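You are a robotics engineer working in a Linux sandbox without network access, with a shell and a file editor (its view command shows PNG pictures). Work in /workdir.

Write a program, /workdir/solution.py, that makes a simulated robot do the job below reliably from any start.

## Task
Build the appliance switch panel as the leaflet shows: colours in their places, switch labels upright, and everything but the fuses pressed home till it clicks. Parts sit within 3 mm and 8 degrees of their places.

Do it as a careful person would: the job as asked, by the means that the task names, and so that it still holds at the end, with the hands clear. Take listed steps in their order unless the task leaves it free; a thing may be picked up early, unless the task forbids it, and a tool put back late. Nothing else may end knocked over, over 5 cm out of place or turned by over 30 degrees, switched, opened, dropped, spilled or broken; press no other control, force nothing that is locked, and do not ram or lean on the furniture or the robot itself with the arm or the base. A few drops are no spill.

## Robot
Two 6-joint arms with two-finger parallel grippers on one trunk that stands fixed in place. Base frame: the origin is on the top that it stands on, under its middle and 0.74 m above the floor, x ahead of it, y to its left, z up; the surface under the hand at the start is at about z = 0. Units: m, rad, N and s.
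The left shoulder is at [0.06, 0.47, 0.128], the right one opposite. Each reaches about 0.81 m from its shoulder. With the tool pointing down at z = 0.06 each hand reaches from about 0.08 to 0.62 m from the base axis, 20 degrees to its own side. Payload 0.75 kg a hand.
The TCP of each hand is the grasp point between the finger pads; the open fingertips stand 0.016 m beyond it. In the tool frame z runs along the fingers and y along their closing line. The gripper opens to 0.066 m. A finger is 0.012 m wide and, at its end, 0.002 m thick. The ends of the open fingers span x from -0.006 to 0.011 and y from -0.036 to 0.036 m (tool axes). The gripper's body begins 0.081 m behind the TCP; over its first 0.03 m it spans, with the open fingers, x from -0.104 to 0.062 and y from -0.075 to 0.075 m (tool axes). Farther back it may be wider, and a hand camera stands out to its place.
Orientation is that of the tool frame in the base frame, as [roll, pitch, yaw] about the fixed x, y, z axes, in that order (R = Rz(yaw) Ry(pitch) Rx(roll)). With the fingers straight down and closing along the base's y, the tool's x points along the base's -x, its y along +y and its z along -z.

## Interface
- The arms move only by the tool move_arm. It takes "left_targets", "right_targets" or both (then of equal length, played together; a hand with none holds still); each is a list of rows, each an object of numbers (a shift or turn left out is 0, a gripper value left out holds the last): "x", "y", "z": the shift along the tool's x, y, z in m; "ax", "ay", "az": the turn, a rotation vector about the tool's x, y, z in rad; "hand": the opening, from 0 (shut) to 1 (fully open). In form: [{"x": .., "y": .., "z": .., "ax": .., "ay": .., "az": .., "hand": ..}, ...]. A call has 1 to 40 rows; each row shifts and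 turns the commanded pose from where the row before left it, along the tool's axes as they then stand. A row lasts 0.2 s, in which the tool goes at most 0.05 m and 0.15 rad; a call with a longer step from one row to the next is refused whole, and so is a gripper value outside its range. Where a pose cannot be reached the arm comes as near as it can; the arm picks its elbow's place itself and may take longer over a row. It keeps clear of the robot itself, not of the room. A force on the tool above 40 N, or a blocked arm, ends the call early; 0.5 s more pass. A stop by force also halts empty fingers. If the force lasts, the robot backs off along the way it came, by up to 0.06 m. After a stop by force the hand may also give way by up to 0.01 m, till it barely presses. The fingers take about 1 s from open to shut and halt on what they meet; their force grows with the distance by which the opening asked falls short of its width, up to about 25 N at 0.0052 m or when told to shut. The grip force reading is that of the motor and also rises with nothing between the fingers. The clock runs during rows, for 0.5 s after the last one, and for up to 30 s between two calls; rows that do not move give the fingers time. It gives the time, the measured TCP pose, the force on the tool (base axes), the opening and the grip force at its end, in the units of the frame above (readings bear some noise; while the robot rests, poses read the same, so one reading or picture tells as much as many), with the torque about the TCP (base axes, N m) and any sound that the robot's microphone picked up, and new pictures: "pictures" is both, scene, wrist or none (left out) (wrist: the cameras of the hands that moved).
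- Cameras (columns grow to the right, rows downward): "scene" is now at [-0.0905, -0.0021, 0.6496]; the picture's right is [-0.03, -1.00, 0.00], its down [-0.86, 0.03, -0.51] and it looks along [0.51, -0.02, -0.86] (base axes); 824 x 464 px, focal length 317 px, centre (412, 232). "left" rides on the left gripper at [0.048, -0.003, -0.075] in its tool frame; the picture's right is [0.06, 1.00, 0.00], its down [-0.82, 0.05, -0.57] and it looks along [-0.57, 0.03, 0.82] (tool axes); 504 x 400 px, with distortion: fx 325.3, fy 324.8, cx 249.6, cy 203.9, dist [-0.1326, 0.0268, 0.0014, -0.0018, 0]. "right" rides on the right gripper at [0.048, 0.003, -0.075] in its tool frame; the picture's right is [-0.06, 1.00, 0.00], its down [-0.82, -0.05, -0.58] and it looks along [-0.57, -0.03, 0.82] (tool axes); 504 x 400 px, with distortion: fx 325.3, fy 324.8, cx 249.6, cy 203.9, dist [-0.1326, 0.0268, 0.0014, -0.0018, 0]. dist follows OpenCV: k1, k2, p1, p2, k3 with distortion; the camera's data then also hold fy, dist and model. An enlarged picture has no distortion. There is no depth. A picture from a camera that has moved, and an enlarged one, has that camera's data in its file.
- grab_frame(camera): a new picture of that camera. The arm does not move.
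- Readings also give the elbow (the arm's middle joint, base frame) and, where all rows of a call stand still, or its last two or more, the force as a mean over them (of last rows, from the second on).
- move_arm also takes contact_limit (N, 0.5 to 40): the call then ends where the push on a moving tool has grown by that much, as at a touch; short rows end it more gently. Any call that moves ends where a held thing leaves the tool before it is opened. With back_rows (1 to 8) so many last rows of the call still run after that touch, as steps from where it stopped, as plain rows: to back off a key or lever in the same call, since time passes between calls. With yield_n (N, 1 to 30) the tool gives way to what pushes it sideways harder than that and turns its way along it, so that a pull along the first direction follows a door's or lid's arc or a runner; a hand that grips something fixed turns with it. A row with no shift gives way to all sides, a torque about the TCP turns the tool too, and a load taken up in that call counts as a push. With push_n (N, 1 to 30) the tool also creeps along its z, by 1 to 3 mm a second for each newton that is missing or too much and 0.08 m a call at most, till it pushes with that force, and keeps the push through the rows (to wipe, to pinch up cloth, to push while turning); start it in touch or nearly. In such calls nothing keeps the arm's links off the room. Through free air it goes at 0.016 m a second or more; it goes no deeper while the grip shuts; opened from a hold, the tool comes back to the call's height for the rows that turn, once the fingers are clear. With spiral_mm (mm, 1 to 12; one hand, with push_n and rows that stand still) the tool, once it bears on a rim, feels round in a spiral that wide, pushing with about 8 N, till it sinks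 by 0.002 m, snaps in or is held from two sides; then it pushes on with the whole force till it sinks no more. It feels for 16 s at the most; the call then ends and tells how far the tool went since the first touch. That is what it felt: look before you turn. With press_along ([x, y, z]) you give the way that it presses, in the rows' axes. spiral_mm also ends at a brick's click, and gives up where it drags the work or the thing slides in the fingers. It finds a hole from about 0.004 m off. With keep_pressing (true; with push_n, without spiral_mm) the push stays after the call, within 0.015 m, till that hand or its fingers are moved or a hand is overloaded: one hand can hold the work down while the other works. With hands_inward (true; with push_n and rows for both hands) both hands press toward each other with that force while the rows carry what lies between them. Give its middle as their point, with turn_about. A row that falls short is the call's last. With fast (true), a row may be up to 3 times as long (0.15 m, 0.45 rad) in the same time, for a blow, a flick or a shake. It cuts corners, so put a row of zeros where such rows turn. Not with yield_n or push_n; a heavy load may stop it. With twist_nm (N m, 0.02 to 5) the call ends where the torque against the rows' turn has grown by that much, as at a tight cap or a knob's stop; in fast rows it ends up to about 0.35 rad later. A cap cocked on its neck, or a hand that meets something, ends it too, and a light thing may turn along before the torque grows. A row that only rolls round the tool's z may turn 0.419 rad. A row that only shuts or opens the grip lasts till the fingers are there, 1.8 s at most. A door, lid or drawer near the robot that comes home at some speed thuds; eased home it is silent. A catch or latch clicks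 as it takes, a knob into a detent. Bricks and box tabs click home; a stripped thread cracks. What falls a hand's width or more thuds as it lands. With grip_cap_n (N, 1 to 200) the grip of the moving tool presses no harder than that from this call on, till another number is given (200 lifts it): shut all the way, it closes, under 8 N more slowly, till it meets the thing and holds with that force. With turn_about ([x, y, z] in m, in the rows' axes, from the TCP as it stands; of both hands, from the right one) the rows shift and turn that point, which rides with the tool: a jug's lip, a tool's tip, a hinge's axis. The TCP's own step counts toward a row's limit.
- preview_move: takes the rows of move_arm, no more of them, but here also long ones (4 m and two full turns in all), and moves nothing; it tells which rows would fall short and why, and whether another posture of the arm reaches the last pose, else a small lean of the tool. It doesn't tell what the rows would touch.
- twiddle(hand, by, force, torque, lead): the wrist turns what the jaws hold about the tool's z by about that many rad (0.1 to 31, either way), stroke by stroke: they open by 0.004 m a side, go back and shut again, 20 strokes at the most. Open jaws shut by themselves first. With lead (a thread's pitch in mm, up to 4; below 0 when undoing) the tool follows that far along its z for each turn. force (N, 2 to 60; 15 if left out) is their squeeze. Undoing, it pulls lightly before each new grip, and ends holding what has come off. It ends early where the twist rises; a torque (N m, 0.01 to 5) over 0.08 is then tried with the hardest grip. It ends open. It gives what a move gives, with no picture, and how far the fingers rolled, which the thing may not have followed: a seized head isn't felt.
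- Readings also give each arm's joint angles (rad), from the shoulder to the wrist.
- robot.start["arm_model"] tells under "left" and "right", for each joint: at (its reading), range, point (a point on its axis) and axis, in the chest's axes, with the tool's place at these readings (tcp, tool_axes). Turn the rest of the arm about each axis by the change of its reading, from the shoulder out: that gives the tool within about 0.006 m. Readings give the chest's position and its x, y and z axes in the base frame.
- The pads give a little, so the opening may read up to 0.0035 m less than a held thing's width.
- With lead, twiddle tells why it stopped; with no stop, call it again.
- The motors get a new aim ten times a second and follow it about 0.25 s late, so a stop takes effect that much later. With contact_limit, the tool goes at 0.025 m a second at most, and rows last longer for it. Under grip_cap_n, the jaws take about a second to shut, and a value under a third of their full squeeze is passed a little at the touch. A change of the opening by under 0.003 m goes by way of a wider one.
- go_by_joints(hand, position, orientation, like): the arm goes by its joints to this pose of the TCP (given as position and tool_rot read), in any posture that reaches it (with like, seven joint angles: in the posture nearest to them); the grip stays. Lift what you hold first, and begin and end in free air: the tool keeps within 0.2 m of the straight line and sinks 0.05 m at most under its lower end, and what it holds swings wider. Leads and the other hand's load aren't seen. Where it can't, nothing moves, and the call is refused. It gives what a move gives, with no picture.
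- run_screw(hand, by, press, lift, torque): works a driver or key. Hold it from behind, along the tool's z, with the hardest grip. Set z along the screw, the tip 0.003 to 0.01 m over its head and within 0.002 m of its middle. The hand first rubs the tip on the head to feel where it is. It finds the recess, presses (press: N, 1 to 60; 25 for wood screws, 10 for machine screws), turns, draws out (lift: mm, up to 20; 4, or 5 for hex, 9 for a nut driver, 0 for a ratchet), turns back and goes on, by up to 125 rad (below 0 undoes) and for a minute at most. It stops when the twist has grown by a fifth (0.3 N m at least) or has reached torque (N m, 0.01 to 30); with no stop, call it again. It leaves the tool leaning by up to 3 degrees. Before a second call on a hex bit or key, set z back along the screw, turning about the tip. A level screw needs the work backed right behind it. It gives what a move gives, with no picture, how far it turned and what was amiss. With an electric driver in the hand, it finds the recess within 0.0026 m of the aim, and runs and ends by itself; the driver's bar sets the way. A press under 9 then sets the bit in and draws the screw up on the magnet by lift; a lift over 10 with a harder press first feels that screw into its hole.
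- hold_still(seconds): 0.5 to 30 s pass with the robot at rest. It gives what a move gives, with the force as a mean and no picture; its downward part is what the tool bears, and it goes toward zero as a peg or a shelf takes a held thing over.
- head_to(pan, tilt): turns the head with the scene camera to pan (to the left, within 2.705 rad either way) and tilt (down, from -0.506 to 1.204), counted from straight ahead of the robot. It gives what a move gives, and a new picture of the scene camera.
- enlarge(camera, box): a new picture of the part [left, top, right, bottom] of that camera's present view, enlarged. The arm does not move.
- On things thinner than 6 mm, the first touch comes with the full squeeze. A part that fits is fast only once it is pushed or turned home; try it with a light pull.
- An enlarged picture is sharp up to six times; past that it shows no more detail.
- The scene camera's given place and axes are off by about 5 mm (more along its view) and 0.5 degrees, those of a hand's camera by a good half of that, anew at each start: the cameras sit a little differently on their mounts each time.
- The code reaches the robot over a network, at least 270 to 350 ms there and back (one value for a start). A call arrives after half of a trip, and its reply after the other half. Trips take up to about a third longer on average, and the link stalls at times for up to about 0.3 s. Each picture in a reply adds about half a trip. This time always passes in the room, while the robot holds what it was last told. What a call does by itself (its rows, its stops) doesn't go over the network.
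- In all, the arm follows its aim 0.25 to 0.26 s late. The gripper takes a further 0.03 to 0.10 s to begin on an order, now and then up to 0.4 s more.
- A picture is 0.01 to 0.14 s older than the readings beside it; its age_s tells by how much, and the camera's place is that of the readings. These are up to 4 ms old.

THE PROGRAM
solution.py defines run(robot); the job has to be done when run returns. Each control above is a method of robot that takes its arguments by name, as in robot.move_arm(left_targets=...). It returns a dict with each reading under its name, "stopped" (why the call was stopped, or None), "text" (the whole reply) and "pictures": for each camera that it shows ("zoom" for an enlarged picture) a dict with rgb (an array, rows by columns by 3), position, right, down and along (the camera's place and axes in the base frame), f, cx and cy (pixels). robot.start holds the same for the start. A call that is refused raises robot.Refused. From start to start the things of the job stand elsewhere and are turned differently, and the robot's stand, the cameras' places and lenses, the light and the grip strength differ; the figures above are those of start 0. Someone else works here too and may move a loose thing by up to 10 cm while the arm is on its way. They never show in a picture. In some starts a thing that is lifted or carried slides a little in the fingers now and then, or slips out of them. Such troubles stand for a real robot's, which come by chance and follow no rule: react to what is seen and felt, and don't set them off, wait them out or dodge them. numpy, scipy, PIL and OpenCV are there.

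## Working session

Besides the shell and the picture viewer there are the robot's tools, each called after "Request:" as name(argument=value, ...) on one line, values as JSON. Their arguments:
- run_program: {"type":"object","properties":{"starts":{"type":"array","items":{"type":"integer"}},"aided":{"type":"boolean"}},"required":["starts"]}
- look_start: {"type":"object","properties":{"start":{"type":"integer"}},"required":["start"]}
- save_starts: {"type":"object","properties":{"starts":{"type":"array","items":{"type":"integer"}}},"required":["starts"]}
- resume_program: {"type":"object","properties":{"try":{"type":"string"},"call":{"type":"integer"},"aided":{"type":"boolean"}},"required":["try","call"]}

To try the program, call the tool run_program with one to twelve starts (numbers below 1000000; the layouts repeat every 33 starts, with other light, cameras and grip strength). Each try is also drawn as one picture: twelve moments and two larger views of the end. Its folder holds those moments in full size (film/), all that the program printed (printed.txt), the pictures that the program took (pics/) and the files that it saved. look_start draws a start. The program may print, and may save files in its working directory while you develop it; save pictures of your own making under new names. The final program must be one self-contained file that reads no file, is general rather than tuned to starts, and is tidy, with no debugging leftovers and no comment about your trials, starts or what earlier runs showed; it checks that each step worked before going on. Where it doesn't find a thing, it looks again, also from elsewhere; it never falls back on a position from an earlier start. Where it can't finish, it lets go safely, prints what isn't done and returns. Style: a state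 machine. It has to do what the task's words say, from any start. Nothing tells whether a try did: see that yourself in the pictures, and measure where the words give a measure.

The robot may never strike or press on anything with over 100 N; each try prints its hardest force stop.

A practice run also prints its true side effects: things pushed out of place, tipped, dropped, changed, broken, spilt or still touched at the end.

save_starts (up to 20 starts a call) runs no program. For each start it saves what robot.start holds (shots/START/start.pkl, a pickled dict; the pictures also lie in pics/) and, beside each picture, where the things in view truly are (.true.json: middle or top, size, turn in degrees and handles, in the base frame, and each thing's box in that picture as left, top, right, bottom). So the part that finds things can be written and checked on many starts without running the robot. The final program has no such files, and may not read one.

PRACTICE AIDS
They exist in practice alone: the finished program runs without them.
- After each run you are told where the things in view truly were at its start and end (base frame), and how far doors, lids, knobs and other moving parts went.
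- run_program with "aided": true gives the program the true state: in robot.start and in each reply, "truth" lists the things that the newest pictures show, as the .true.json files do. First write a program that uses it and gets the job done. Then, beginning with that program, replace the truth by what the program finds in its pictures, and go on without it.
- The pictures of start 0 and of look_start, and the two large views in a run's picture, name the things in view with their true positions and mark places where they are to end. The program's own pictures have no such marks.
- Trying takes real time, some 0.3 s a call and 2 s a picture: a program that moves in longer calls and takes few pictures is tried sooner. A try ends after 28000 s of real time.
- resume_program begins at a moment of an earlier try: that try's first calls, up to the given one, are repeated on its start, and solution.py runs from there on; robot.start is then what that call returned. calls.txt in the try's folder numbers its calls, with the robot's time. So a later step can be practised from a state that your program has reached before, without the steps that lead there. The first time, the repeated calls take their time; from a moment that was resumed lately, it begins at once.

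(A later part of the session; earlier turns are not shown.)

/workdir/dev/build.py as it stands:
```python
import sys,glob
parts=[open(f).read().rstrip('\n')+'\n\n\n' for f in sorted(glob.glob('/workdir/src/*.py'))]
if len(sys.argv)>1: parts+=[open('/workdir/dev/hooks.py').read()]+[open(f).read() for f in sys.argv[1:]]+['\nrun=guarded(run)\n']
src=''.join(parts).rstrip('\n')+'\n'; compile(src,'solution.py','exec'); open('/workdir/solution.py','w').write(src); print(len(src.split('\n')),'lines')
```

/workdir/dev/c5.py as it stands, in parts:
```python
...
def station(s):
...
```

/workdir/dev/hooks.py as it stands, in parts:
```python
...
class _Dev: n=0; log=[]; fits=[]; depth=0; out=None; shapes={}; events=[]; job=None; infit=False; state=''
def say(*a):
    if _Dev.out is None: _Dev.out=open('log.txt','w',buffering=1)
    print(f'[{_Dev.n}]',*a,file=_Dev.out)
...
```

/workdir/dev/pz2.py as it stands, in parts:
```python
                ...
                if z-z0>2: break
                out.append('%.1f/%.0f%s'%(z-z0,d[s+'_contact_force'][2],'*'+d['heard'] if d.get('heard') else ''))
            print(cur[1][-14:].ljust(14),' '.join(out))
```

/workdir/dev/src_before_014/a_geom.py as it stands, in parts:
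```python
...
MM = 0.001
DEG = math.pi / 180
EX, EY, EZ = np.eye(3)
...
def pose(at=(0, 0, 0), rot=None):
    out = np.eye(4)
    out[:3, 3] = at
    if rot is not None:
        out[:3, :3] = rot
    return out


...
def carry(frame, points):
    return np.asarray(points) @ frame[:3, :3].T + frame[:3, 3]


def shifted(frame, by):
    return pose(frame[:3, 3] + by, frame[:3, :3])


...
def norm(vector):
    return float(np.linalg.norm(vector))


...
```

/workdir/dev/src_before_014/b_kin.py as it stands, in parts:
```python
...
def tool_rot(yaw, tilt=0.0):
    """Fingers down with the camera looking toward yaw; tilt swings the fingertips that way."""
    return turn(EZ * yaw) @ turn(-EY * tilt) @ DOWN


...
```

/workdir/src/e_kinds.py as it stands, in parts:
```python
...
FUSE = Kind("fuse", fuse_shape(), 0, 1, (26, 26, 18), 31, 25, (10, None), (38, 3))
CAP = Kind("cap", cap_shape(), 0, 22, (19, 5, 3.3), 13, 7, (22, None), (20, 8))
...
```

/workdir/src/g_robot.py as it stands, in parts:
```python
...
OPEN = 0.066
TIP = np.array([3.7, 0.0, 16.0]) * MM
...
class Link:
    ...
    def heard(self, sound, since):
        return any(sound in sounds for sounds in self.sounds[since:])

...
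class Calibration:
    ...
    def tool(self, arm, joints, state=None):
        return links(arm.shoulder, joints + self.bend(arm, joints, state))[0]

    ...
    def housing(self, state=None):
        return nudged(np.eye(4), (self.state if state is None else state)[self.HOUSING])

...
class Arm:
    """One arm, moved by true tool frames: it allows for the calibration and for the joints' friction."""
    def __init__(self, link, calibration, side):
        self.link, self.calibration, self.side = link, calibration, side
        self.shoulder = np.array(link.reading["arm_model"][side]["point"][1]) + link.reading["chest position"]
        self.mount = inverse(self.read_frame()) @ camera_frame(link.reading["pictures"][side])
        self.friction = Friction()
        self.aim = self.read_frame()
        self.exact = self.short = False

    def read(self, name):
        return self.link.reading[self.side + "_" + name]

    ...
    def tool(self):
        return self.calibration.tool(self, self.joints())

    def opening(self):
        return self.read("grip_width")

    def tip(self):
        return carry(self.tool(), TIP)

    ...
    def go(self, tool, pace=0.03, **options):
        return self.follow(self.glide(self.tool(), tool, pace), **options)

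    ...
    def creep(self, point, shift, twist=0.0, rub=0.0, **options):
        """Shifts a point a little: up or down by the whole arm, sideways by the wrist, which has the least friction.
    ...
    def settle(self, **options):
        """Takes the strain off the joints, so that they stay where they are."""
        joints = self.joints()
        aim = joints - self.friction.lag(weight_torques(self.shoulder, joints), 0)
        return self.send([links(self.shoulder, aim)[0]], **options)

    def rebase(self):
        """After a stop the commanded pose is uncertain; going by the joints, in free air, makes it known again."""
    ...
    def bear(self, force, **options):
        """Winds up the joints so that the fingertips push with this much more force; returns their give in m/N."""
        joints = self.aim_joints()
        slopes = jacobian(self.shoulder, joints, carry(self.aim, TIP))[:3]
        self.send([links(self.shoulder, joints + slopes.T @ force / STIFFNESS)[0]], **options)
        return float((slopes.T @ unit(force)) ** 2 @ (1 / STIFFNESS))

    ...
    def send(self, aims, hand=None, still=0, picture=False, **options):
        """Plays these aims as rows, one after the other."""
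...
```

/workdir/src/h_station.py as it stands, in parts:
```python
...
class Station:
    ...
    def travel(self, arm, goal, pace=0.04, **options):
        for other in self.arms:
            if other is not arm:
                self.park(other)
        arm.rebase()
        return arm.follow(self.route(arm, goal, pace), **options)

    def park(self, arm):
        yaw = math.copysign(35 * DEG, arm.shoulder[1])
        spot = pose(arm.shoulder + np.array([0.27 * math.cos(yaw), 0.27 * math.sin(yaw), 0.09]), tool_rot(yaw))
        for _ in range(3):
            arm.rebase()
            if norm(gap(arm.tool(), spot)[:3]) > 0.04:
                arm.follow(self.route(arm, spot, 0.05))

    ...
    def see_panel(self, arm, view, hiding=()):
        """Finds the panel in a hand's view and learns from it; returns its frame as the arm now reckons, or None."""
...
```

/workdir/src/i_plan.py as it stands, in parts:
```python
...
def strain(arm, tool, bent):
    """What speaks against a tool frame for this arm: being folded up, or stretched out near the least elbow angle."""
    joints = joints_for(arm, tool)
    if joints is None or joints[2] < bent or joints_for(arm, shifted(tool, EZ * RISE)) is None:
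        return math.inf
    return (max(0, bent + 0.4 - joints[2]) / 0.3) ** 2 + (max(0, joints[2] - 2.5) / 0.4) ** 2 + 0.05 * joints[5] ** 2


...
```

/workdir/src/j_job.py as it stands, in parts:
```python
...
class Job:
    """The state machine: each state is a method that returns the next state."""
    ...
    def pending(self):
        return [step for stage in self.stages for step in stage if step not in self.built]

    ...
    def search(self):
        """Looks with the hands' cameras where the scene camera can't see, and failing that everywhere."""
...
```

```bash
cd /workdir
cat > dev/x8.py <<'E'
PUSHES=(15,)
_ls=leaflet_stages
class X: proto=0
def leaflet_stages():
    s=_ls(); out=[s[0][1:],s[2][2:]]
    if X.proto==2: out.append(s[3][1:])
    if X.proto: out+=[s[4][2:],s[5][2:]]
    return out
class Lab:
    def __init__(s,J):
        s.J=J; s.S=J.station; s.L=J.link; s.arm=s.S.arms[1]; s.P=s.S.housing()
        def cost(t):
            s.rot=tool_rot(90*DEG,t*DEG); return strain(s.arm,s.at(37,20,10),.85)+((t-5)/24)**2
        t=min(range(0,36,5),key=cost); cost(t); say('LAB tilt',t)
        v=s.S.travel(s.arm,s.at(37,-30,62),hand=OPEN,still=1,picture=True); p=s.S.see_panel(s.arm,v); s.P=s.S.housing() if p is None else p
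    def net(s): return sum(x.count('snap')-x.count('pop') for x in s.L.sounds)-sum(st.kind is not FUSE for st in s.J.built)
    def at(s,x,y,z): return pose(carry(s.P,np.array([x,y,z])*MM)-s.rot@(TIP-EX*np.clip(s.rot[2,0]*30,-5,5)*MM),s.rot)
    def exact(s,T):
        s.arm.go(T,.006,free=False)
        for _ in range(2):
            m=carry(T,TIP)-s.arm.tip()
            if norm(m[:2])<1.3*MM and abs(m[2])<2.5*MM: break
            s.arm.creep(s.arm.tip(),m*(1,1,abs(m[2])>2*MM),free=False)
    def up(s):
        T=s.arm.tool(); z=s.at(0,0,54 if X.proto else 38)[2,3]
        if T[2,3]<z-3*MM: s.arm.go(shifted(T,EZ*(z-T[2,3])),.01,free=False)
        s.arm.rebase()
    def reach(s,x,y,z,opening):
        s.arm.go(s.at(x,y,54 if X.proto else 38),.015,hand=opening*MM,still=3); s.exact(s.at(x,y,z))
    def push(s,d,step,most,stop,dz=1):
        n=len(s.L.sounds); k=0; rest=s.arm.aim; z=s.arm.tip()
        while k*step<most and not any(s.L.heard(w,n) for w in stop) and not s.arm.short and norm(s.arm.tip()-z)<dz: s.arm.bear(d*step,still=1); k+=1
        s.last='%.0fN F%s moved %s'%(k*step,np.array(s.arm.read('contact_force')).round(),(s.arm.tip()-z)*1e3); s.mid=list(s.L.sounds[n:])
        if not s.arm.short: s.arm.send([rest])
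    def poke(s,name,x,y,z,opening,most=15,stop=('snap',),wide=0):
        n=len(s.L.sounds); s.reach(x,y,z+6,opening+wide)
        if wide: s.arm.send([],hand=opening*MM,still=1)
        s.arm.go(s.at(x,y,z),.003,free=False,still=1); s.push(-EZ,3,most,stop); h=(s.arm.tip()[2]-carry(s.at(x,y,z),TIP)[2])*1e3
        s.arm.creep(s.arm.tip(),EZ*5*MM,free=False)
        if wide: s.arm.send([],hand=(opening+wide)*MM)
        s.up(); say('## poke',name,s.last,'h%.1f'%h,s.mid,'all',s.L.sounds[n:],'net',s.net())
    def flange(s,y,**k): s.poke('flange%d'%y,37,y,10,23.2 if X.proto else 22.6,wide=7,**k)
    def yoke(s,y,**k): s.poke('yoke%d'%y,37,y,8,38,**k)
    def cap(s,y,**k): s.poke('cap%d'%y,37,y,42,8,**k)
    def cover(s,y,**k): s.poke('cover%d'%y,37,y,13.5,43,**k)
    def grip(s,y,z,width):
        n=len(s.L.sounds); s.reach(37,y,z,width+9); s.arm.settle(); s.arm.send([],hand=0,still=2); s.g='grip %.1f %s'%(s.arm.opening()*1e3,s.L.sounds[n:]); return n
    def let(s,width):
        s.arm.send([],hand=(width+9)*MM,still=1); s.up()
    def shove(s,y,z,width,d,step=1.5):
        n=s.grip(y,z,width); s.last=s.mid=''
        if not s.L.heard('pop',n): s.push(np.array(d,float),step,24,('pop',),5*MM)
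        s.let(width); say('## shove',y,z,d,s.g,s.last,s.mid,'all',s.L.sounds[n:],'net',s.net())
    def lift(s,y,z,width):
        n=s.grip(y,z,width); s.arm.send([],still=1,picture=True); z0=s.arm.tip()[2]; a=_Dev.n
        for _ in range(4):
            if s.arm.tip()[2]-z0>2.5*MM: break
            s.arm.creep(s.arm.tip(),EZ*3*MM,free=False,still=1)
        s.arm.send([],still=1,picture=True); h=s.arm.tip()[2]-z0; b=_Dev.n; mid=list(s.L.sounds[n:])
        if h>4*MM: s.arm.creep(s.arm.tip(),-EZ*(h-3*MM),free=False)
        s.let(width); say('## lift',y,z,s.g,'by %.1f'%(h*1e3),'pics',a,b,mid,'all',s.L.sounds[n:],'net',s.net())
    def fix(s,*acts):
        for act in acts:
            if s.net()>=0: break
            act()
def _identify(B,y,lift):
    o=-60-y
    if X.proto==0:
        A=[lambda:B.flange(y),lambda:B.flange(o)]
        B.fix(*A,*([lambda:(B.lift(y,14,21),B.flange(y))] if lift else []),lambda:B.yoke(y),lambda:B.yoke(15),*A)
    elif X.proto==1:
        A=[lambda:B.cap(y),lambda:B.flange(y)]
        B.fix(*A,*([lambda:(B.lift(y,30,22),B.cap(y))] if lift else []),lambda:B.yoke(y),lambda:B.yoke(15),lambda:B.flange(o),lambda:B.flange(y))
    else:
        B.fix(lambda:B.cap(y),lambda:B.cover(y),lambda:(B.lift(y,30,22),B.cap(y)),lambda:B.cover(15),lambda:(B.lift(20,5,52),B.cover(15)),lambda:B.cap(y))
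def audit(self):
    if sum(x.count('snap')-x.count('pop') for x in self.link.sounds)<sum(st.kind is not FUSE for st in self.built) and self.move.step.kind is CAP:
        say('## real press popped',self.move.step,self.link.sounds[self.since:]); B=Lab(self); _identify(B,self.move.step.y,X.lift); B.up()
    return self.survey
Job.audit=audit
def finish(self):
    if self.pending(): say('## pending',[str(p) for p in self.pending()])
    B=Lab(self); say('## start net',B.net()); T=lambda:self.link.reading['time']
    if X.proto==0:
        trials=[(lambda:B.flange(-45,most=30,stop=('pop',)),-45),(lambda:B.yoke(55,most=27,stop=('pop',)),-45),(lambda:B.shove(-45,15,21,(1,0,0)),-45),
            (lambda:B.shove(-15,15,21,(0,1,0)),-15),(lambda:B.shove(15,2,46,(1,0,0)),-15),(lambda:B.shove(-15,15,21,(0,0,1)),-15),(lambda:B.shove(15,2,46,(0,0,1)),-45),
            (lambda:B.shove(-45,15,21,(0,-1,0)),-45),(lambda:B.shove(-15,15,21,(-1,0,0)),-15)]
    else:
        trials=[(lambda:B.cap(-45,most=30,stop=('pop',)),-45),(lambda:B.cap(-15,most=30,stop=('pop',)),-15)]*2+[(lambda:B.shove(-15,30,22,(1,0,0),1),-15),(lambda:B.shove(-45,30,22,(0,1,0),1),-45)]
    for k,(act,y) in enumerate(trials):
        if T()>1150 or B.net()<-1: break
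        act(); _identify(B,y,(k+X.lift)%2)
    self.station.park(B.arm)
Job.finish=finish
def run(robot):
    import re
    m=re.search(r'start(\d+)',os.getcwd()); k=int(m[1]) if m else int(robot.start['pictures']['scene']['rgb'].sum())
    order=[4,6,10,11,13,15,37,39,43,44,46,48]; i=order.index(k) if k in order else k%12
    X.proto=[0,1,2,1,0,2,1,2,0,2,1,0][i]; X.lift=i//6; say('## proto',X.proto,X.lift,os.getcwd())
    Job(robot).run()
E
python3 dev/build.py dev/x8.py
```

```text
2243 lines
```

Request:
run_program(starts=[4,6,10,11,13,15,37,39,43,44,46,48])

```text
start 4: the program ran to its end; ended at 826 s after 423 calls; force stops 0; side effects: none; picture: runs/016_start4/film.png
truly, at the start (base frame, m): brown fuse middle [0.437, -0.179, 0.019], turned -142.0 degrees; black fuse middle [0.397, -0.23, 0.019], turned -107.0 degrees; brown fuse middle [0.266, -0.412, 0.019], turned -100.0 degrees; red fuse middle [0.402, -0.342, 0.019], turned -50.0 degrees; fuse yoke middle [0.247, 0.184, 0.018], turned -91.0 degrees; fuse cover middle [0.491, -0.437, 0.007], turned 72.0 degrees; switch yoke middle [0.185, 0.185, 0.018], turned -90.0 degrees; switch cover middle [0.076, -0.275, 0.007], turned 140.0 degrees; orange oven switch middle [0.342, -0.085, 0.02], turned 3.0 degrees; orange fuse barrel middle [0.388, 0.215, 0.021], turned -96.0 degrees; fuse cap middle [0.209, -0.302, 0.01], turned 65.0 degrees; blue fridge switch middle [0.366, 0.309, 0.02], turned -76.0 degrees; blue fuse barrel middle [0.241, 0.413, 0.021], turned 14.0 degrees; fuse cap middle [0.387, -0.186, 0.01], turned -116.0 degrees; green washer switch middle [0.408, 0.028, 0.02], turned -56.0 degrees; green fuse barrel middle [0.241, 0.334, 0.021], turned -44.0 degrees
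truly, at the end (base frame, m): brown fuse middle [0.437, -0.179, 0.019], turned -142.0 degrees; black fuse middle [0.397, -0.23, 0.019], turned -107.0 degrees; brown fuse middle [0.266, -0.412, 0.019], turned -100.0 degrees; red fuse middle [0.402, -0.342, 0.019], turned -50.0 degrees; fuse yoke middle [0.277, -0.05, 0.056], turned -90.0 degrees; fuse cover middle [0.491, -0.437, 0.007], turned 72.0 degrees; switch yoke middle [0.185, 0.185, 0.018], turned -90.0 degrees; switch cover middle [0.076, -0.275, 0.007], turned 140.0 degrees; orange oven switch middle [0.342, -0.085, 0.02], turned 3.0 degrees; orange fuse barrel middle [0.388, 0.215, 0.021], turned -96.0 degrees; fuse cap middle [0.209, -0.302, 0.01], turned 65.0 degrees; blue fridge switch middle [0.366, 0.309, 0.02], turned -76.0 degrees; blue fuse barrel middle [0.241, 0.413, 0.021], turned 14.0 degrees; fuse cap middle [0.387, -0.186, 0.01], turned -116.0 degrees; green washer switch middle [0.408, 0.028, 0.02], turned -56.0 degrees; green fuse barrel middle [0.277, -0.065, 0.059], turned -33.0 degrees

start 6: the program ran to its end; ended at 936 s after 443 calls; force stops 0; side effects: none; picture: runs/016_start6/film.png
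truly, at the start (base frame, m): brown fuse middle [0.425, -0.256, 0.019], turned -175.0 degrees; black fuse middle [0.351, -0.257, 0.019], turned 74.0 degrees; brown fuse middle [0.214, -0.585, 0.019], turned -163.0 degrees; red fuse middle [0.311, -0.512, 0.019], turned -63.0 degrees; fuse yoke middle [0.315, 0.135, 0.018], turned -90.0 degrees; fuse cover middle [0.283, -0.39, 0.007], turned 83.0 degrees; switch yoke middle [0.235, 0.135, 0.018], turned -90.0 degrees; switch cover middle [0.14, -0.3, 0.007], turned 112.0 degrees; orange oven switch middle [0.498, -0.225, 0.02], turned 110.0 degrees; orange fuse barrel middle [0.424, -0.11, 0.021], turned -49.0 degrees; fuse cap middle [0.272, -0.504, 0.01], turned -96.0 degrees; blue fridge switch middle [0.108, -0.117, 0.02], turned 147.0 degrees; blue fuse barrel middle [0.26, 0.254, 0.021], turned -101.0 degrees; fuse cap middle [0.553, -0.516, 0.01], turned 40.0 degrees; green washer switch middle [0.372, 0.296, 0.02], turned 151.0 degrees; green fuse barrel middle [0.433, 0.281, 0.021], turned -93.0 degrees
truly, at the end (base frame, m): brown fuse middle [0.425, -0.256, 0.019], turned -175.0 degrees; black fuse middle [0.351, -0.257, 0.019], turned 74.0 degrees; fuse yoke middle [0.327, -0.1, 0.056], turned -90.0 degrees; fuse cover middle [0.283, -0.39, 0.007], turned 83.0 degrees; switch yoke middle [0.235, 0.135, 0.018], turned -90.0 degrees; switch cover middle [0.14, -0.3, 0.007], turned 112.0 degrees; orange oven switch middle [0.498, -0.225, 0.02], turned 110.0 degrees; orange fuse barrel middle [0.424, -0.11, 0.021], turned -49.0 degrees; fuse cap middle [0.327, -0.115, 0.085], turned -38.0 degrees; blue fridge switch middle [0.108, -0.117, 0.02], turned 147.0 degrees; blue fuse barrel middle [0.26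, 0.254, 0.021], turned -101.0 degrees; fuse cap middle [0.553, -0.516, 0.01], turned 40.0 degrees; green washer switch middle [0.372, 0.296, 0.02], turned 151.0 degrees; green fuse barrel middle [0.327, -0.115, 0.059], turned -130.0 degrees; fuse cap middle [0.327, -0.145, 0.084], turned -157.0 degrees; yellow hood switch middle [0.41, 0.087, 0.02], turned -71.0 degrees

start 10: the program ran to its end; ended at 1047 s after 511 calls; force stops 0; side effects: none; picture: runs/016_start10/film.png
truly, at the start (base frame, m): brown fuse middle [0.144, -0.06, 0.019], turned 72.0 degrees; black fuse middle [0.265, -0.485, 0.019], turned 150.0 degrees; brown fuse middle [0.115, -0.185, 0.019], turned 124.0 degrees; red fuse middle [0.266, -0.406, 0.019], turned -136.0 degrees; fuse yoke middle [0.315, 0.085, 0.018], turned -90.0 degrees; fuse cover middle [0.327, -0.554, 0.007], turned -88.0 degrees; switch yoke middle [0.235, 0.085, 0.018], turned -90.0 degrees; switch cover middle [0.053, -0.321, 0.007], turned 136.0 degrees; orange oven switch middle [0.307, 0.262, 0.02], turned -79.0 degrees; orange fuse barrel middle [0.483, 0.044, 0.021], turned -177.0 degrees; fuse cap middle [0.408, -0.225, 0.01], turned -155.0 degrees; blue fridge switch middle [0.137, 0.258, 0.02], turned -16.0 degrees; blue fuse barrel middle [0.436, -0.037, 0.021], turned 169.0 degrees; fuse cap middle [0.445, -0.558, 0.01], turned -153.0 degrees; green washer switch middle [0.268, 0.321, 0.02], turned -148.0 degrees; green fuse barrel middle [0.51, 0.253, 0.021], turned -8.0 degrees
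truly, at the end (base frame, m): brown fuse middle [0.144, -0.06, 0.019], turned 72.0 degrees; black fuse middle [0.265, -0.485, 0.019], turned 150.0 degrees; red fuse middle [0.327, -0.195, 0.072], turned -103.0 degrees; fuse yoke middle [0.327, -0.15, 0.056], turned -90.0 degrees; fuse cover middle [0.327, -0.15, 0.059], turned 90.0 degrees; switch yoke middle [0.235, 0.085, 0.018], turned -90.0 degrees; switch cover middle [0.053, -0.321, 0.007], turned 136.0 degrees; orange oven switch middle [0.307, 0.262, 0.02], turned -79.0 degrees; orange fuse barrel middle [0.483, 0.044, 0.021], turned -177.0 degrees; fuse cap middle [0.408, -0.225, 0.01], turned -155.0 degrees; blue fridge switch middle [0.137, 0.258, 0.02], turned -16.0 degrees; blue fuse barrel middle [0.436, -0.037, 0.021], turned 169.0 degrees; fuse cap middle [0.327, -0.165, 0.084], turned -92.0 degrees; green washer switch middle [0.268, 0.321, 0.02], turned -148.0 degrees; green fuse barrel middle [0.327, -0.165, 0.059], turned -46.0 degrees; fuse cap middle [0.327, -0.195, 0.084], turned -68.0 degrees

start 11: the program ran to its end; ended at 954 s after 486 calls; force stops 0; side effects: none; picture: runs/016_start11/film.png
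truly, at the start (base frame, m): brown fuse middle [0.226, -0.248, 0.019], turned 155.0 degrees; black fuse middle [0.307, -0.506, 0.019], turned -111.0 degrees; brown fuse middle [0.227, -0.305, 0.019], turned 166.0 degrees; red fuse middle [0.36, -0.203, 0.019], turned 88.0 degrees; fuse yoke middle [0.265, 0.135, 0.018], turned -90.0 degrees; fuse cover middle [0.476, -0.34, 0.007], turned 88.0 degrees; switch yoke middle [0.185, 0.135, 0.018], turned -90.0 degrees; switch cover middle [0.038, -0.182, 0.007], turned 21.0 degrees; orange oven switch middle [0.314, 0.343, 0.02], turned -56.0 degrees; orange fuse barrel middle [0.343, 0.145, 0.021], turned 57.0 degrees; fuse cap middle [0.203, -0.6, 0.01], turned -6.0 degrees; blue fridge switch middle [0.354, -0.063, 0.02], turned -176.0 degrees; blue fuse barrel middle [0.458, 0.309, 0.021], turned 84.0 degrees; fuse cap middle [0.177, -0.291, 0.01], turned -54.0 degrees; green washer switch middle [0.346, 0.035, 0.02], turned -125.0 degrees; green fuse barrel middle [0.153, 0.297, 0.021], turned 2.0 degrees
truly, at the end (base frame, m): brown fuse middle [0.226, -0.248, 0.019], turned 155.0 degrees; black fuse middle [0.307, -0.506, 0.019], turned -111.0 degrees; red fuse middle [0.277, -0.145, 0.072], turned 123.0 degrees; fuse yoke middle [0.277, -0.1, 0.056], turned -90.0 degrees; fuse cover middle [0.476, -0.34, 0.007], turned 88.0 degrees; switch yoke middle [0.185, 0.135, 0.018], turned -90.0 degrees; switch cover middle [0.038, -0.182, 0.007], turned 21.0 degrees; orange oven switch middle [0.314, 0.343, 0.02], turned -56.0 degrees; orange fuse barrel middle [0.343, 0.145, 0.021], turned 57.0 degrees; fuse cap middle [0.203, -0.6, 0.01], turned -6.0 degrees; blue fridge switch middle [0.354, -0.063, 0.02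], turned -176.0 degrees; blue fuse barrel middle [0.458, 0.309, 0.021], turned 84.0 degrees; fuse cap middle [0.177, -0.291, 0.01], turned -54.0 degrees; green washer switch middle [0.346, 0.035, 0.02], turned -125.0 degrees; green fuse barrel middle [0.277, -0.115, 0.059], turned 75.0 degrees; fuse cap middle [0.277, -0.145, 0.084], turned 104.0 degrees

start 13: the program ran to its end; ended at 968 s after 523 calls; force stops 0; side effects: none; picture: runs/016_start13/film.png
truly, at the start (base frame, m): brown fuse middle [0.343, -0.003, 0.019], turned 62.0 degrees; black fuse middle [0.405, -0.332, 0.019], turned -44.0 degrees; brown fuse middle [0.235, -0.129, 0.019], turned -96.0 degrees; red fuse middle [0.4, -0.161, 0.019], turned 157.0 degrees; fuse yoke middle [0.265, 0.235, 0.018], turned -90.0 degrees; fuse cover middle [0.328, -0.491, 0.007], turned 30.0 degrees; switch yoke middle [0.185, 0.235, 0.018], turned -90.0 degrees; switch cover middle [0.129, -0.316, 0.007], turned -8.0 degrees; orange oven switch middle [0.088, 0.048, 0.02], turned 112.0 degrees; orange fuse barrel middle [0.391, 0.205, 0.021], turned -128.0 degrees; fuse cap middle [0.138, -0.105, 0.01], turned 59.0 degrees; blue fridge switch middle [0.414, -0.06, 0.02], turned -73.0 degrees; blue fuse barrel middle [0.384, 0.363, 0.021], turned -16.0 degrees; fuse cap middle [0.07, -0.129, 0.01], turned 49.0 degrees; green washer switch middle [0.253, 0.347, 0.02], turned 122.0 degrees; green fuse barrel middle [0.217, 0.48, 0.021], turned 162.0 degrees
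truly, at the end (base frame, m): brown fuse middle [0.343, -0.003, 0.019], turned 62.0 degrees; black fuse middle [0.405, -0.332, 0.019], turned -44.0 degrees; brown fuse middle [0.235, -0.129, 0.019], turned -96.0 degrees; red fuse middle [0.4, -0.161, 0.019], turned 157.0 degrees; fuse yoke middle [0.277, 0.0, 0.056], turned -90.0 degrees; fuse cover middle [0.328, -0.491, 0.007], turned 30.0 degrees; switch yoke middle [0.185, 0.235, 0.018], turned -90.0 degrees; switch cover middle [0.129, -0.316, 0.007], turned -8.0 degrees; orange oven switch middle [0.088, 0.048, 0.02], turned 112.0 degrees; orange fuse barrel middle [0.391, 0.205, 0.021], turned -128.0 degrees; fuse cap middle [0.138, -0.105, 0.01], turned 59.0 degrees; blue fridge switch middle [0.414, -0.06, 0.02], turned -73.0 degrees; blue fuse barrel middle [0.384, 0.363, 0.021], turned -16.0 degrees; fuse cap middle [0.07, -0.129, 0.01], turned 49.0 degrees; green washer switch middle [0.253, 0.347, 0.02], turned 122.0 degrees; green fuse barrel middle [0.277, -0.015, 0.059], turned -155.0 degrees

start 15: the program ran to its end; ended at 922 s after 462 calls; force stops 0; side effects: none; picture: runs/016_start15/film.png
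truly, at the start (base frame, m): brown fuse middle [0.488, -0.233, 0.019], turned -167.0 degrees; black fuse middle [0.243, -0.253, 0.019], turned -39.0 degrees; brown fuse middle [0.34, -0.171, 0.019], turned -122.0 degrees; red fuse middle [0.454, -0.019, 0.019], turned 129.0 degrees; fuse yoke middle [0.315, 0.185, 0.018], turned -90.0 degrees; fuse cover middle [0.588, -0.366, 0.007], turned 116.0 degrees; switch yoke middle [0.235, 0.185, 0.018], turned -90.0 degrees; switch cover middle [0.102, -0.163, 0.007], turned 79.0 degrees; orange oven switch middle [0.491, 0.156, 0.02], turned 112.0 degrees; orange fuse barrel middle [0.295, 0.333, 0.021], turned -69.0 degrees; fuse cap middle [0.277, -0.347, 0.01], turned -66.0 degrees; blue fridge switch middle [0.293, -0.272, 0.02], turned 8.0 degrees; blue fuse barrel middle [0.273, 0.447, 0.021], turned -50.0 degrees; fuse cap middle [0.193, -0.309, 0.01], turned 61.0 degrees; green washer switch middle [0.227, 0.359, 0.02], turned -124.0 degrees; green fuse barrel middle [0.463, 0.34, 0.021], turned -79.0 degrees
truly, at the end (base frame, m): black fuse middle [0.243, -0.253, 0.019], turned -39.0 degrees; brown fuse middle [0.34, -0.171, 0.019], turned -122.0 degrees; fuse yoke middle [0.327, -0.05, 0.056], turned -90.0 degrees; fuse cover middle [0.327, -0.05, 0.059], turned -90.0 degrees; switch yoke middle [0.235, 0.185, 0.018], turned -90.0 degrees; switch cover middle [0.102, -0.163, 0.007], turned 79.0 degrees; orange oven switch middle [0.491, 0.156, 0.02], turned 112.0 degrees; orange fuse barrel middle [0.295, 0.333, 0.021], turned -69.0 degrees; fuse cap middle [0.277, -0.347, 0.01], turned -66.0 degrees; blue fridge switch middle [0.293, -0.272, 0.02], turned 8.0 degrees; blue fuse barrel middle [0.273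, 0.447, 0.021], turned -50.0 degrees; fuse cap middle [0.193, -0.309, 0.01], turned 61.0 degrees; green washer switch middle [0.227, 0.359, 0.02], turned -124.0 degrees; green fuse barrel middle [0.327, -0.065, 0.059], turned -125.0 degrees; fuse cap middle [0.327, -0.065, 0.084], turned -27.0 degrees; yellow hood switch middle [0.447, -0.144, 0.02], turned 101.0 degrees

start 37: the program ran to its end; ended at 926 s after 451 calls; force stops 0; side effects: none; picture: runs/016_start37/film.png
truly, at the start (base frame, m): brown fuse middle [0.437, -0.179, 0.019], turned -142.0 degrees; black fuse middle [0.397, -0.23, 0.019], turned -107.0 degrees; brown fuse middle [0.266, -0.411, 0.019], turned -100.0 degrees; red fuse middle [0.402, -0.342, 0.019], turned -50.0 degrees; fuse yoke middle [0.247, 0.184, 0.018], turned -91.0 degrees; fuse cover middle [0.491, -0.437, 0.007], turned 72.0 degrees; switch yoke middle [0.185, 0.185, 0.018], turned -90.0 degrees; switch cover middle [0.076, -0.275, 0.007], turned 140.0 degrees; orange oven switch middle [0.342, -0.085, 0.02], turned 3.0 degrees; orange fuse barrel middle [0.388, 0.216, 0.021], turned -96.0 degrees; fuse cap middle [0.209, -0.302, 0.01], turned 65.0 degrees; blue fridge switch middle [0.366, 0.309, 0.02], turned -76.0 degrees; blue fuse barrel middle [0.24, 0.413, 0.021], turned 14.0 degrees; fuse cap middle [0.387, -0.186, 0.01], turned -116.0 degrees; green washer switch middle [0.408, 0.028, 0.02], turned -56.0 degrees; green fuse barrel middle [0.241, 0.334, 0.021], turned -44.0 degrees
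truly, at the end (base frame, m): brown fuse middle [0.437, -0.179, 0.019], turned -142.0 degrees; black fuse middle [0.397, -0.23, 0.019], turned -107.0 degrees; brown fuse middle [0.276, -0.065, 0.072], turned -67.0 degrees; red fuse middle [0.277, -0.095, 0.072], turned -5.0 degrees; fuse yoke middle [0.277, -0.05, 0.056], turned -90.0 degrees; fuse cover middle [0.491, -0.437, 0.007], turned 72.0 degrees; switch yoke middle [0.185, 0.185, 0.018], turned -90.0 degrees; switch cover middle [0.076, -0.275, 0.007], turned 140.0 degrees; orange oven switch middle [0.342, -0.085, 0.02], turned 3.0 degrees; orange fuse barrel middle [0.388, 0.216, 0.021], turned -96.0 degrees; fuse cap middle [0.209, -0.302, 0.01], turned 65.0 degrees; blue fridge switch middle [0.366, 0.309, 0.02], turned -76.0 degrees; blue fuse barrel middle [0.24, 0.413, 0.021], turned 14.0 degrees; fuse cap middle [0.277, -0.065, 0.085], turned -105.0 degrees; green washer switch middle [0.408, 0.028, 0.02], turned -56.0 degrees; green fuse barrel middle [0.277, -0.065, 0.059], turned -148.0 degrees

start 39: the program ran to its end; ended at 1197 s after 615 calls; force stops 0; side effects: none; picture: runs/016_start39/film.png
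truly, at the start (base frame, m): brown fuse middle [0.425, -0.256, 0.019], turned -175.0 degrees; black fuse middle [0.351, -0.256, 0.019], turned 74.0 degrees; brown fuse middle [0.214, -0.585, 0.019], turned -163.0 degrees; red fuse middle [0.311, -0.512, 0.019], turned -63.0 degrees; fuse yoke middle [0.315, 0.135, 0.018], turned -90.0 degrees; fuse cover middle [0.283, -0.39, 0.007], turned 83.0 degrees; switch yoke middle [0.235, 0.135, 0.018], turned -90.0 degrees; switch cover middle [0.14, -0.3, 0.007], turned 112.0 degrees; orange oven switch middle [0.498, -0.225, 0.02], turned 110.0 degrees; orange fuse barrel middle [0.424, -0.11, 0.021], turned -49.0 degrees; fuse cap middle [0.272, -0.504, 0.01], turned -96.0 degrees; blue fridge switch middle [0.109, -0.117, 0.02], turned 147.0 degrees; blue fuse barrel middle [0.26, 0.254, 0.021], turned -101.0 degrees; fuse cap middle [0.554, -0.516, 0.01], turned 40.0 degrees; green washer switch middle [0.372, 0.296, 0.02], turned 151.0 degrees; green fuse barrel middle [0.432, 0.281, 0.021], turned -93.0 degrees
truly, at the end (base frame, m): brown fuse middle [0.425, -0.256, 0.019], turned -175.0 degrees; black fuse middle [0.351, -0.256, 0.019], turned 74.0 degrees; fuse yoke middle [0.327, -0.1, 0.056], turned -90.0 degrees; fuse cover middle [0.327, -0.1, 0.059], turned 90.0 degrees; switch yoke middle [0.235, 0.135, 0.018], turned -90.0 degrees; switch cover middle [0.14, -0.3, 0.007], turned 112.0 degrees; orange oven switch middle [0.498, -0.225, 0.02], turned 110.0 degrees; orange fuse barrel middle [0.424, -0.11, 0.021], turned -49.0 degrees; fuse cap middle [0.327, -0.115, 0.084], turned -41.0 degrees; blue fridge switch middle [0.109, -0.117, 0.02], turned 147.0 degrees; blue fuse barrel middle [0.26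, 0.254, 0.021], turned -101.0 degrees; fuse cap middle [0.554, -0.516, 0.01], turned 40.0 degrees; green washer switch middle [0.372, 0.296, 0.02], turned 151.0 degrees; green fuse barrel middle [0.327, -0.115, 0.059], turned -120.0 degrees; fuse cap middle [0.327, -0.145, 0.084], turned -161.0 degrees; yellow hood switch middle [0.41, 0.087, 0.02], turned -71.0 degrees

start 43: the program ran to its end; ended at 893 s after 451 calls; force stops 0; side effects: none; picture: runs/016_start43/film.png
truly, at the start (base frame, m): brown fuse middle [0.144, -0.06, 0.019], turned 72.0 degrees; black fuse middle [0.265, -0.485, 0.019], turned 150.0 degrees; brown fuse middle [0.115, -0.185, 0.019], turned 124.0 degrees; red fuse middle [0.266, -0.406, 0.019], turned -136.0 degrees; fuse yoke middle [0.315, 0.085, 0.018], turned -90.0 degrees; fuse cover middle [0.327, -0.554, 0.007], turned -88.0 degrees; switch yoke middle [0.235, 0.085, 0.018], turned -90.0 degrees; switch cover middle [0.053, -0.321, 0.007], turned 136.0 degrees; orange oven switch middle [0.307, 0.262, 0.02], turned -79.0 degrees; orange fuse barrel middle [0.483, 0.044, 0.021], turned -177.0 degrees; fuse cap middle [0.408, -0.225, 0.01], turned -155.0 degrees; blue fridge switch middle [0.137, 0.258, 0.02], turned -16.0 degrees; blue fuse barrel middle [0.436, -0.037, 0.021], turned 169.0 degrees; fuse cap middle [0.445, -0.558, 0.01], turned -153.0 degrees; green washer switch middle [0.268, 0.321, 0.02], turned -148.0 degrees; green fuse barrel middle [0.51, 0.253, 0.021], turned -8.0 degrees
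truly, at the end (base frame, m): brown fuse middle [0.144, -0.06, 0.019], turned 72.0 degrees; black fuse middle [0.265, -0.485, 0.019], turned 150.0 degrees; brown fuse middle [0.115, -0.185, 0.019], turned 124.0 degrees; red fuse middle [0.266, -0.406, 0.019], turned -136.0 degrees; fuse yoke middle [0.327, -0.15, 0.056], turned -90.0 degrees; fuse cover middle [0.327, -0.554, 0.007], turned -88.0 degrees; switch yoke middle [0.235, 0.085, 0.018], turned -90.0 degrees; switch cover middle [0.053, -0.321, 0.007], turned 136.0 degrees; orange oven switch middle [0.307, 0.262, 0.02], turned -79.0 degrees; orange fuse barrel middle [0.483, 0.044, 0.021], turned -177.0 degrees; fuse cap middle [0.408, -0.225, 0.01], turned -155.0 degrees; blue fridge switch middle [0.137, 0.258, 0.02], turned -16.0 degrees; blue fuse barrel middle [0.436, -0.037, 0.021], turned 169.0 degrees; fuse cap middle [0.445, -0.558, 0.01], turned -153.0 degrees; green washer switch middle [0.268, 0.321, 0.02], turned -148.0 degrees; green fuse barrel middle [0.327, -0.165, 0.059], turned -18.0 degrees

start 44: the program ran to its end; ended at 976 s after 477 calls; force stops 0; side effects: none; picture: runs/016_start44/film.png
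truly, at the start (base frame, m): brown fuse middle [0.226, -0.248, 0.019], turned 155.0 degrees; black fuse middle [0.307, -0.506, 0.019], turned -111.0 degrees; brown fuse middle [0.227, -0.305, 0.019], turned 166.0 degrees; red fuse middle [0.36, -0.203, 0.019], turned 88.0 degrees; fuse yoke middle [0.265, 0.135, 0.018], turned -90.0 degrees; fuse cover middle [0.476, -0.34, 0.007], turned 88.0 degrees; switch yoke middle [0.185, 0.135, 0.018], turned -90.0 degrees; switch cover middle [0.038, -0.182, 0.007], turned 21.0 degrees; orange oven switch middle [0.314, 0.343, 0.02], turned -56.0 degrees; orange fuse barrel middle [0.343, 0.145, 0.021], turned 57.0 degrees; fuse cap middle [0.203, -0.6, 0.01], turned -6.0 degrees; blue fridge switch middle [0.354, -0.063, 0.02], turned -176.0 degrees; blue fuse barrel middle [0.458, 0.309, 0.021], turned 84.0 degrees; fuse cap middle [0.177, -0.291, 0.01], turned -54.0 degrees; green washer switch middle [0.346, 0.035, 0.02], turned -125.0 degrees; green fuse barrel middle [0.153, 0.297, 0.021], turned 2.0 degrees
truly, at the end (base frame, m): brown fuse middle [0.226, -0.248, 0.019], turned 155.0 degrees; black fuse middle [0.307, -0.506, 0.019], turned -111.0 degrees; brown fuse middle [0.277, -0.115, 0.072], turned 177.0 degrees; red fuse middle [0.277, -0.145, 0.072], turned 104.0 degrees; fuse yoke middle [0.277, -0.1, 0.056], turned -90.0 degrees; fuse cover middle [0.277, -0.1, 0.059], turned 90.0 degrees; switch yoke middle [0.185, 0.135, 0.018], turned -90.0 degrees; switch cover middle [0.038, -0.182, 0.007], turned 21.0 degrees; orange oven switch middle [0.314, 0.343, 0.02], turned -56.0 degrees; orange fuse barrel middle [0.343, 0.145, 0.021], turned 57.0 degrees; fuse cap middle [0.203, -0.6, 0.01], turned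 -6.0 degrees; blue fridge switch middle [0.354, -0.063, 0.02], turned -176.0 degrees; blue fuse barrel middle [0.458, 0.309, 0.021], turned 84.0 degrees; fuse cap middle [0.177, -0.291, 0.01], turned -54.0 degrees; green washer switch middle [0.346, 0.035, 0.02], turned -125.0 degrees; green fuse barrel middle [0.277, -0.115, 0.059], turned 77.0 degrees

start 46: the program ran to its end; ended at 1048 s after 513 calls; force stops 0; side effects: none; picture: runs/016_start46/film.png
truly, at the start (base frame, m): brown fuse middle [0.343, -0.003, 0.019], turned 62.0 degrees; black fuse middle [0.405, -0.332, 0.019], turned -44.0 degrees; brown fuse middle [0.235, -0.129, 0.019], turned -96.0 degrees; red fuse middle [0.4, -0.161, 0.019], turned 157.0 degrees; fuse yoke middle [0.265, 0.235, 0.018], turned -90.0 degrees; fuse cover middle [0.328, -0.491, 0.007], turned 30.0 degrees; switch yoke middle [0.185, 0.235, 0.018], turned -90.0 degrees; switch cover middle [0.129, -0.316, 0.007], turned -8.0 degrees; orange oven switch middle [0.088, 0.048, 0.02], turned 112.0 degrees; orange fuse barrel middle [0.391, 0.205, 0.021], turned -128.0 degrees; fuse cap middle [0.138, -0.105, 0.01], turned 59.0 degrees; blue fridge switch middle [0.414, -0.06, 0.02], turned -73.0 degrees; blue fuse barrel middle [0.384, 0.363, 0.021], turned -16.0 degrees; fuse cap middle [0.07, -0.129, 0.01], turned 49.0 degrees; green washer switch middle [0.253, 0.347, 0.02], turned 122.0 degrees; green fuse barrel middle [0.217, 0.48, 0.021], turned 162.0 degrees
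truly, at the end (base frame, m): brown fuse middle [0.343, -0.003, 0.019], turned 62.0 degrees; black fuse middle [0.405, -0.332, 0.019], turned -44.0 degrees; brown fuse middle [0.277, -0.015, 0.072], turned -105.0 degrees; red fuse middle [0.277, -0.045, 0.072], turned 172.0 degrees; fuse yoke middle [0.277, 0.0, 0.056], turned -90.0 degrees; fuse cover middle [0.328, -0.491, 0.007], turned 30.0 degrees; switch yoke middle [0.185, 0.235, 0.018], turned -90.0 degrees; switch cover middle [0.129, -0.316, 0.007], turned -8.0 degrees; orange oven switch middle [0.088, 0.048, 0.02], turned 112.0 degrees; orange fuse barrel middle [0.391, 0.205, 0.021], turned -128.0 degrees; fuse cap middle [0.138, -0.105, 0.01], turned 59.0 degrees; blue fridge switch middle [0.414, -0.06, 0.02], turned -73.0 degrees; blue fuse barrel middle [0.384, 0.363, 0.021], turned -16.0 degrees; fuse cap middle [0.07, -0.129, 0.01], turned 49.0 degrees; green washer switch middle [0.253, 0.347, 0.02], turned 122.0 degrees; green fuse barrel middle [0.277, -0.015, 0.059], turned -148.0 degrees

start 48: the program ran to its end; ended at 989 s after 524 calls; force stops 0; side effects: none; picture: runs/016_start48/film.png
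truly, at the start (base frame, m): brown fuse middle [0.488, -0.233, 0.019], turned -167.0 degrees; black fuse middle [0.243, -0.253, 0.019], turned -38.0 degrees; brown fuse middle [0.34, -0.171, 0.019], turned -122.0 degrees; red fuse middle [0.454, -0.019, 0.019], turned 129.0 degrees; fuse yoke middle [0.315, 0.185, 0.018], turned -90.0 degrees; fuse cover middle [0.588, -0.366, 0.007], turned 116.0 degrees; switch yoke middle [0.235, 0.185, 0.018], turned -90.0 degrees; switch cover middle [0.102, -0.163, 0.007], turned 79.0 degrees; orange oven switch middle [0.491, 0.156, 0.02], turned 112.0 degrees; orange fuse barrel middle [0.295, 0.333, 0.021], turned -69.0 degrees; fuse cap middle [0.277, -0.347, 0.01], turned -66.0 degrees; blue fridge switch middle [0.293, -0.272, 0.02], turned 8.0 degrees; blue fuse barrel middle [0.272, 0.447, 0.021], turned -49.0 degrees; fuse cap middle [0.193, -0.309, 0.01], turned 61.0 degrees; green washer switch middle [0.227, 0.36, 0.02], turned -124.0 degrees; green fuse barrel middle [0.462, 0.34, 0.021], turned -79.0 degrees
truly, at the end (base frame, m): brown fuse middle [0.488, -0.233, 0.019], turned -167.0 degrees; black fuse middle [0.243, -0.253, 0.019], turned -38.0 degrees; brown fuse middle [0.34, -0.171, 0.019], turned -122.0 degrees; red fuse middle [0.454, -0.019, 0.019], turned 129.0 degrees; fuse yoke middle [0.327, -0.05, 0.056], turned -90.0 degrees; fuse cover middle [0.588, -0.366, 0.007], turned 116.0 degrees; switch yoke middle [0.235, 0.185, 0.018], turned -90.0 degrees; switch cover middle [0.102, -0.163, 0.007], turned 79.0 degrees; orange oven switch middle [0.491, 0.156, 0.02], turned 112.0 degrees; orange fuse barrel middle [0.295, 0.333, 0.021], turned -69.0 degrees; fuse cap middle [0.277, -0.347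, 0.01], turned -66.0 degrees; blue fridge switch middle [0.293, -0.272, 0.02], turned 8.0 degrees; blue fuse barrel middle [0.272, 0.447, 0.021], turned -49.0 degrees; fuse cap middle [0.193, -0.309, 0.01], turned 61.0 degrees; green washer switch middle [0.227, 0.36, 0.02], turned -124.0 degrees; green fuse barrel middle [0.327, -0.065, 0.059], turned -128.0 degrees
```

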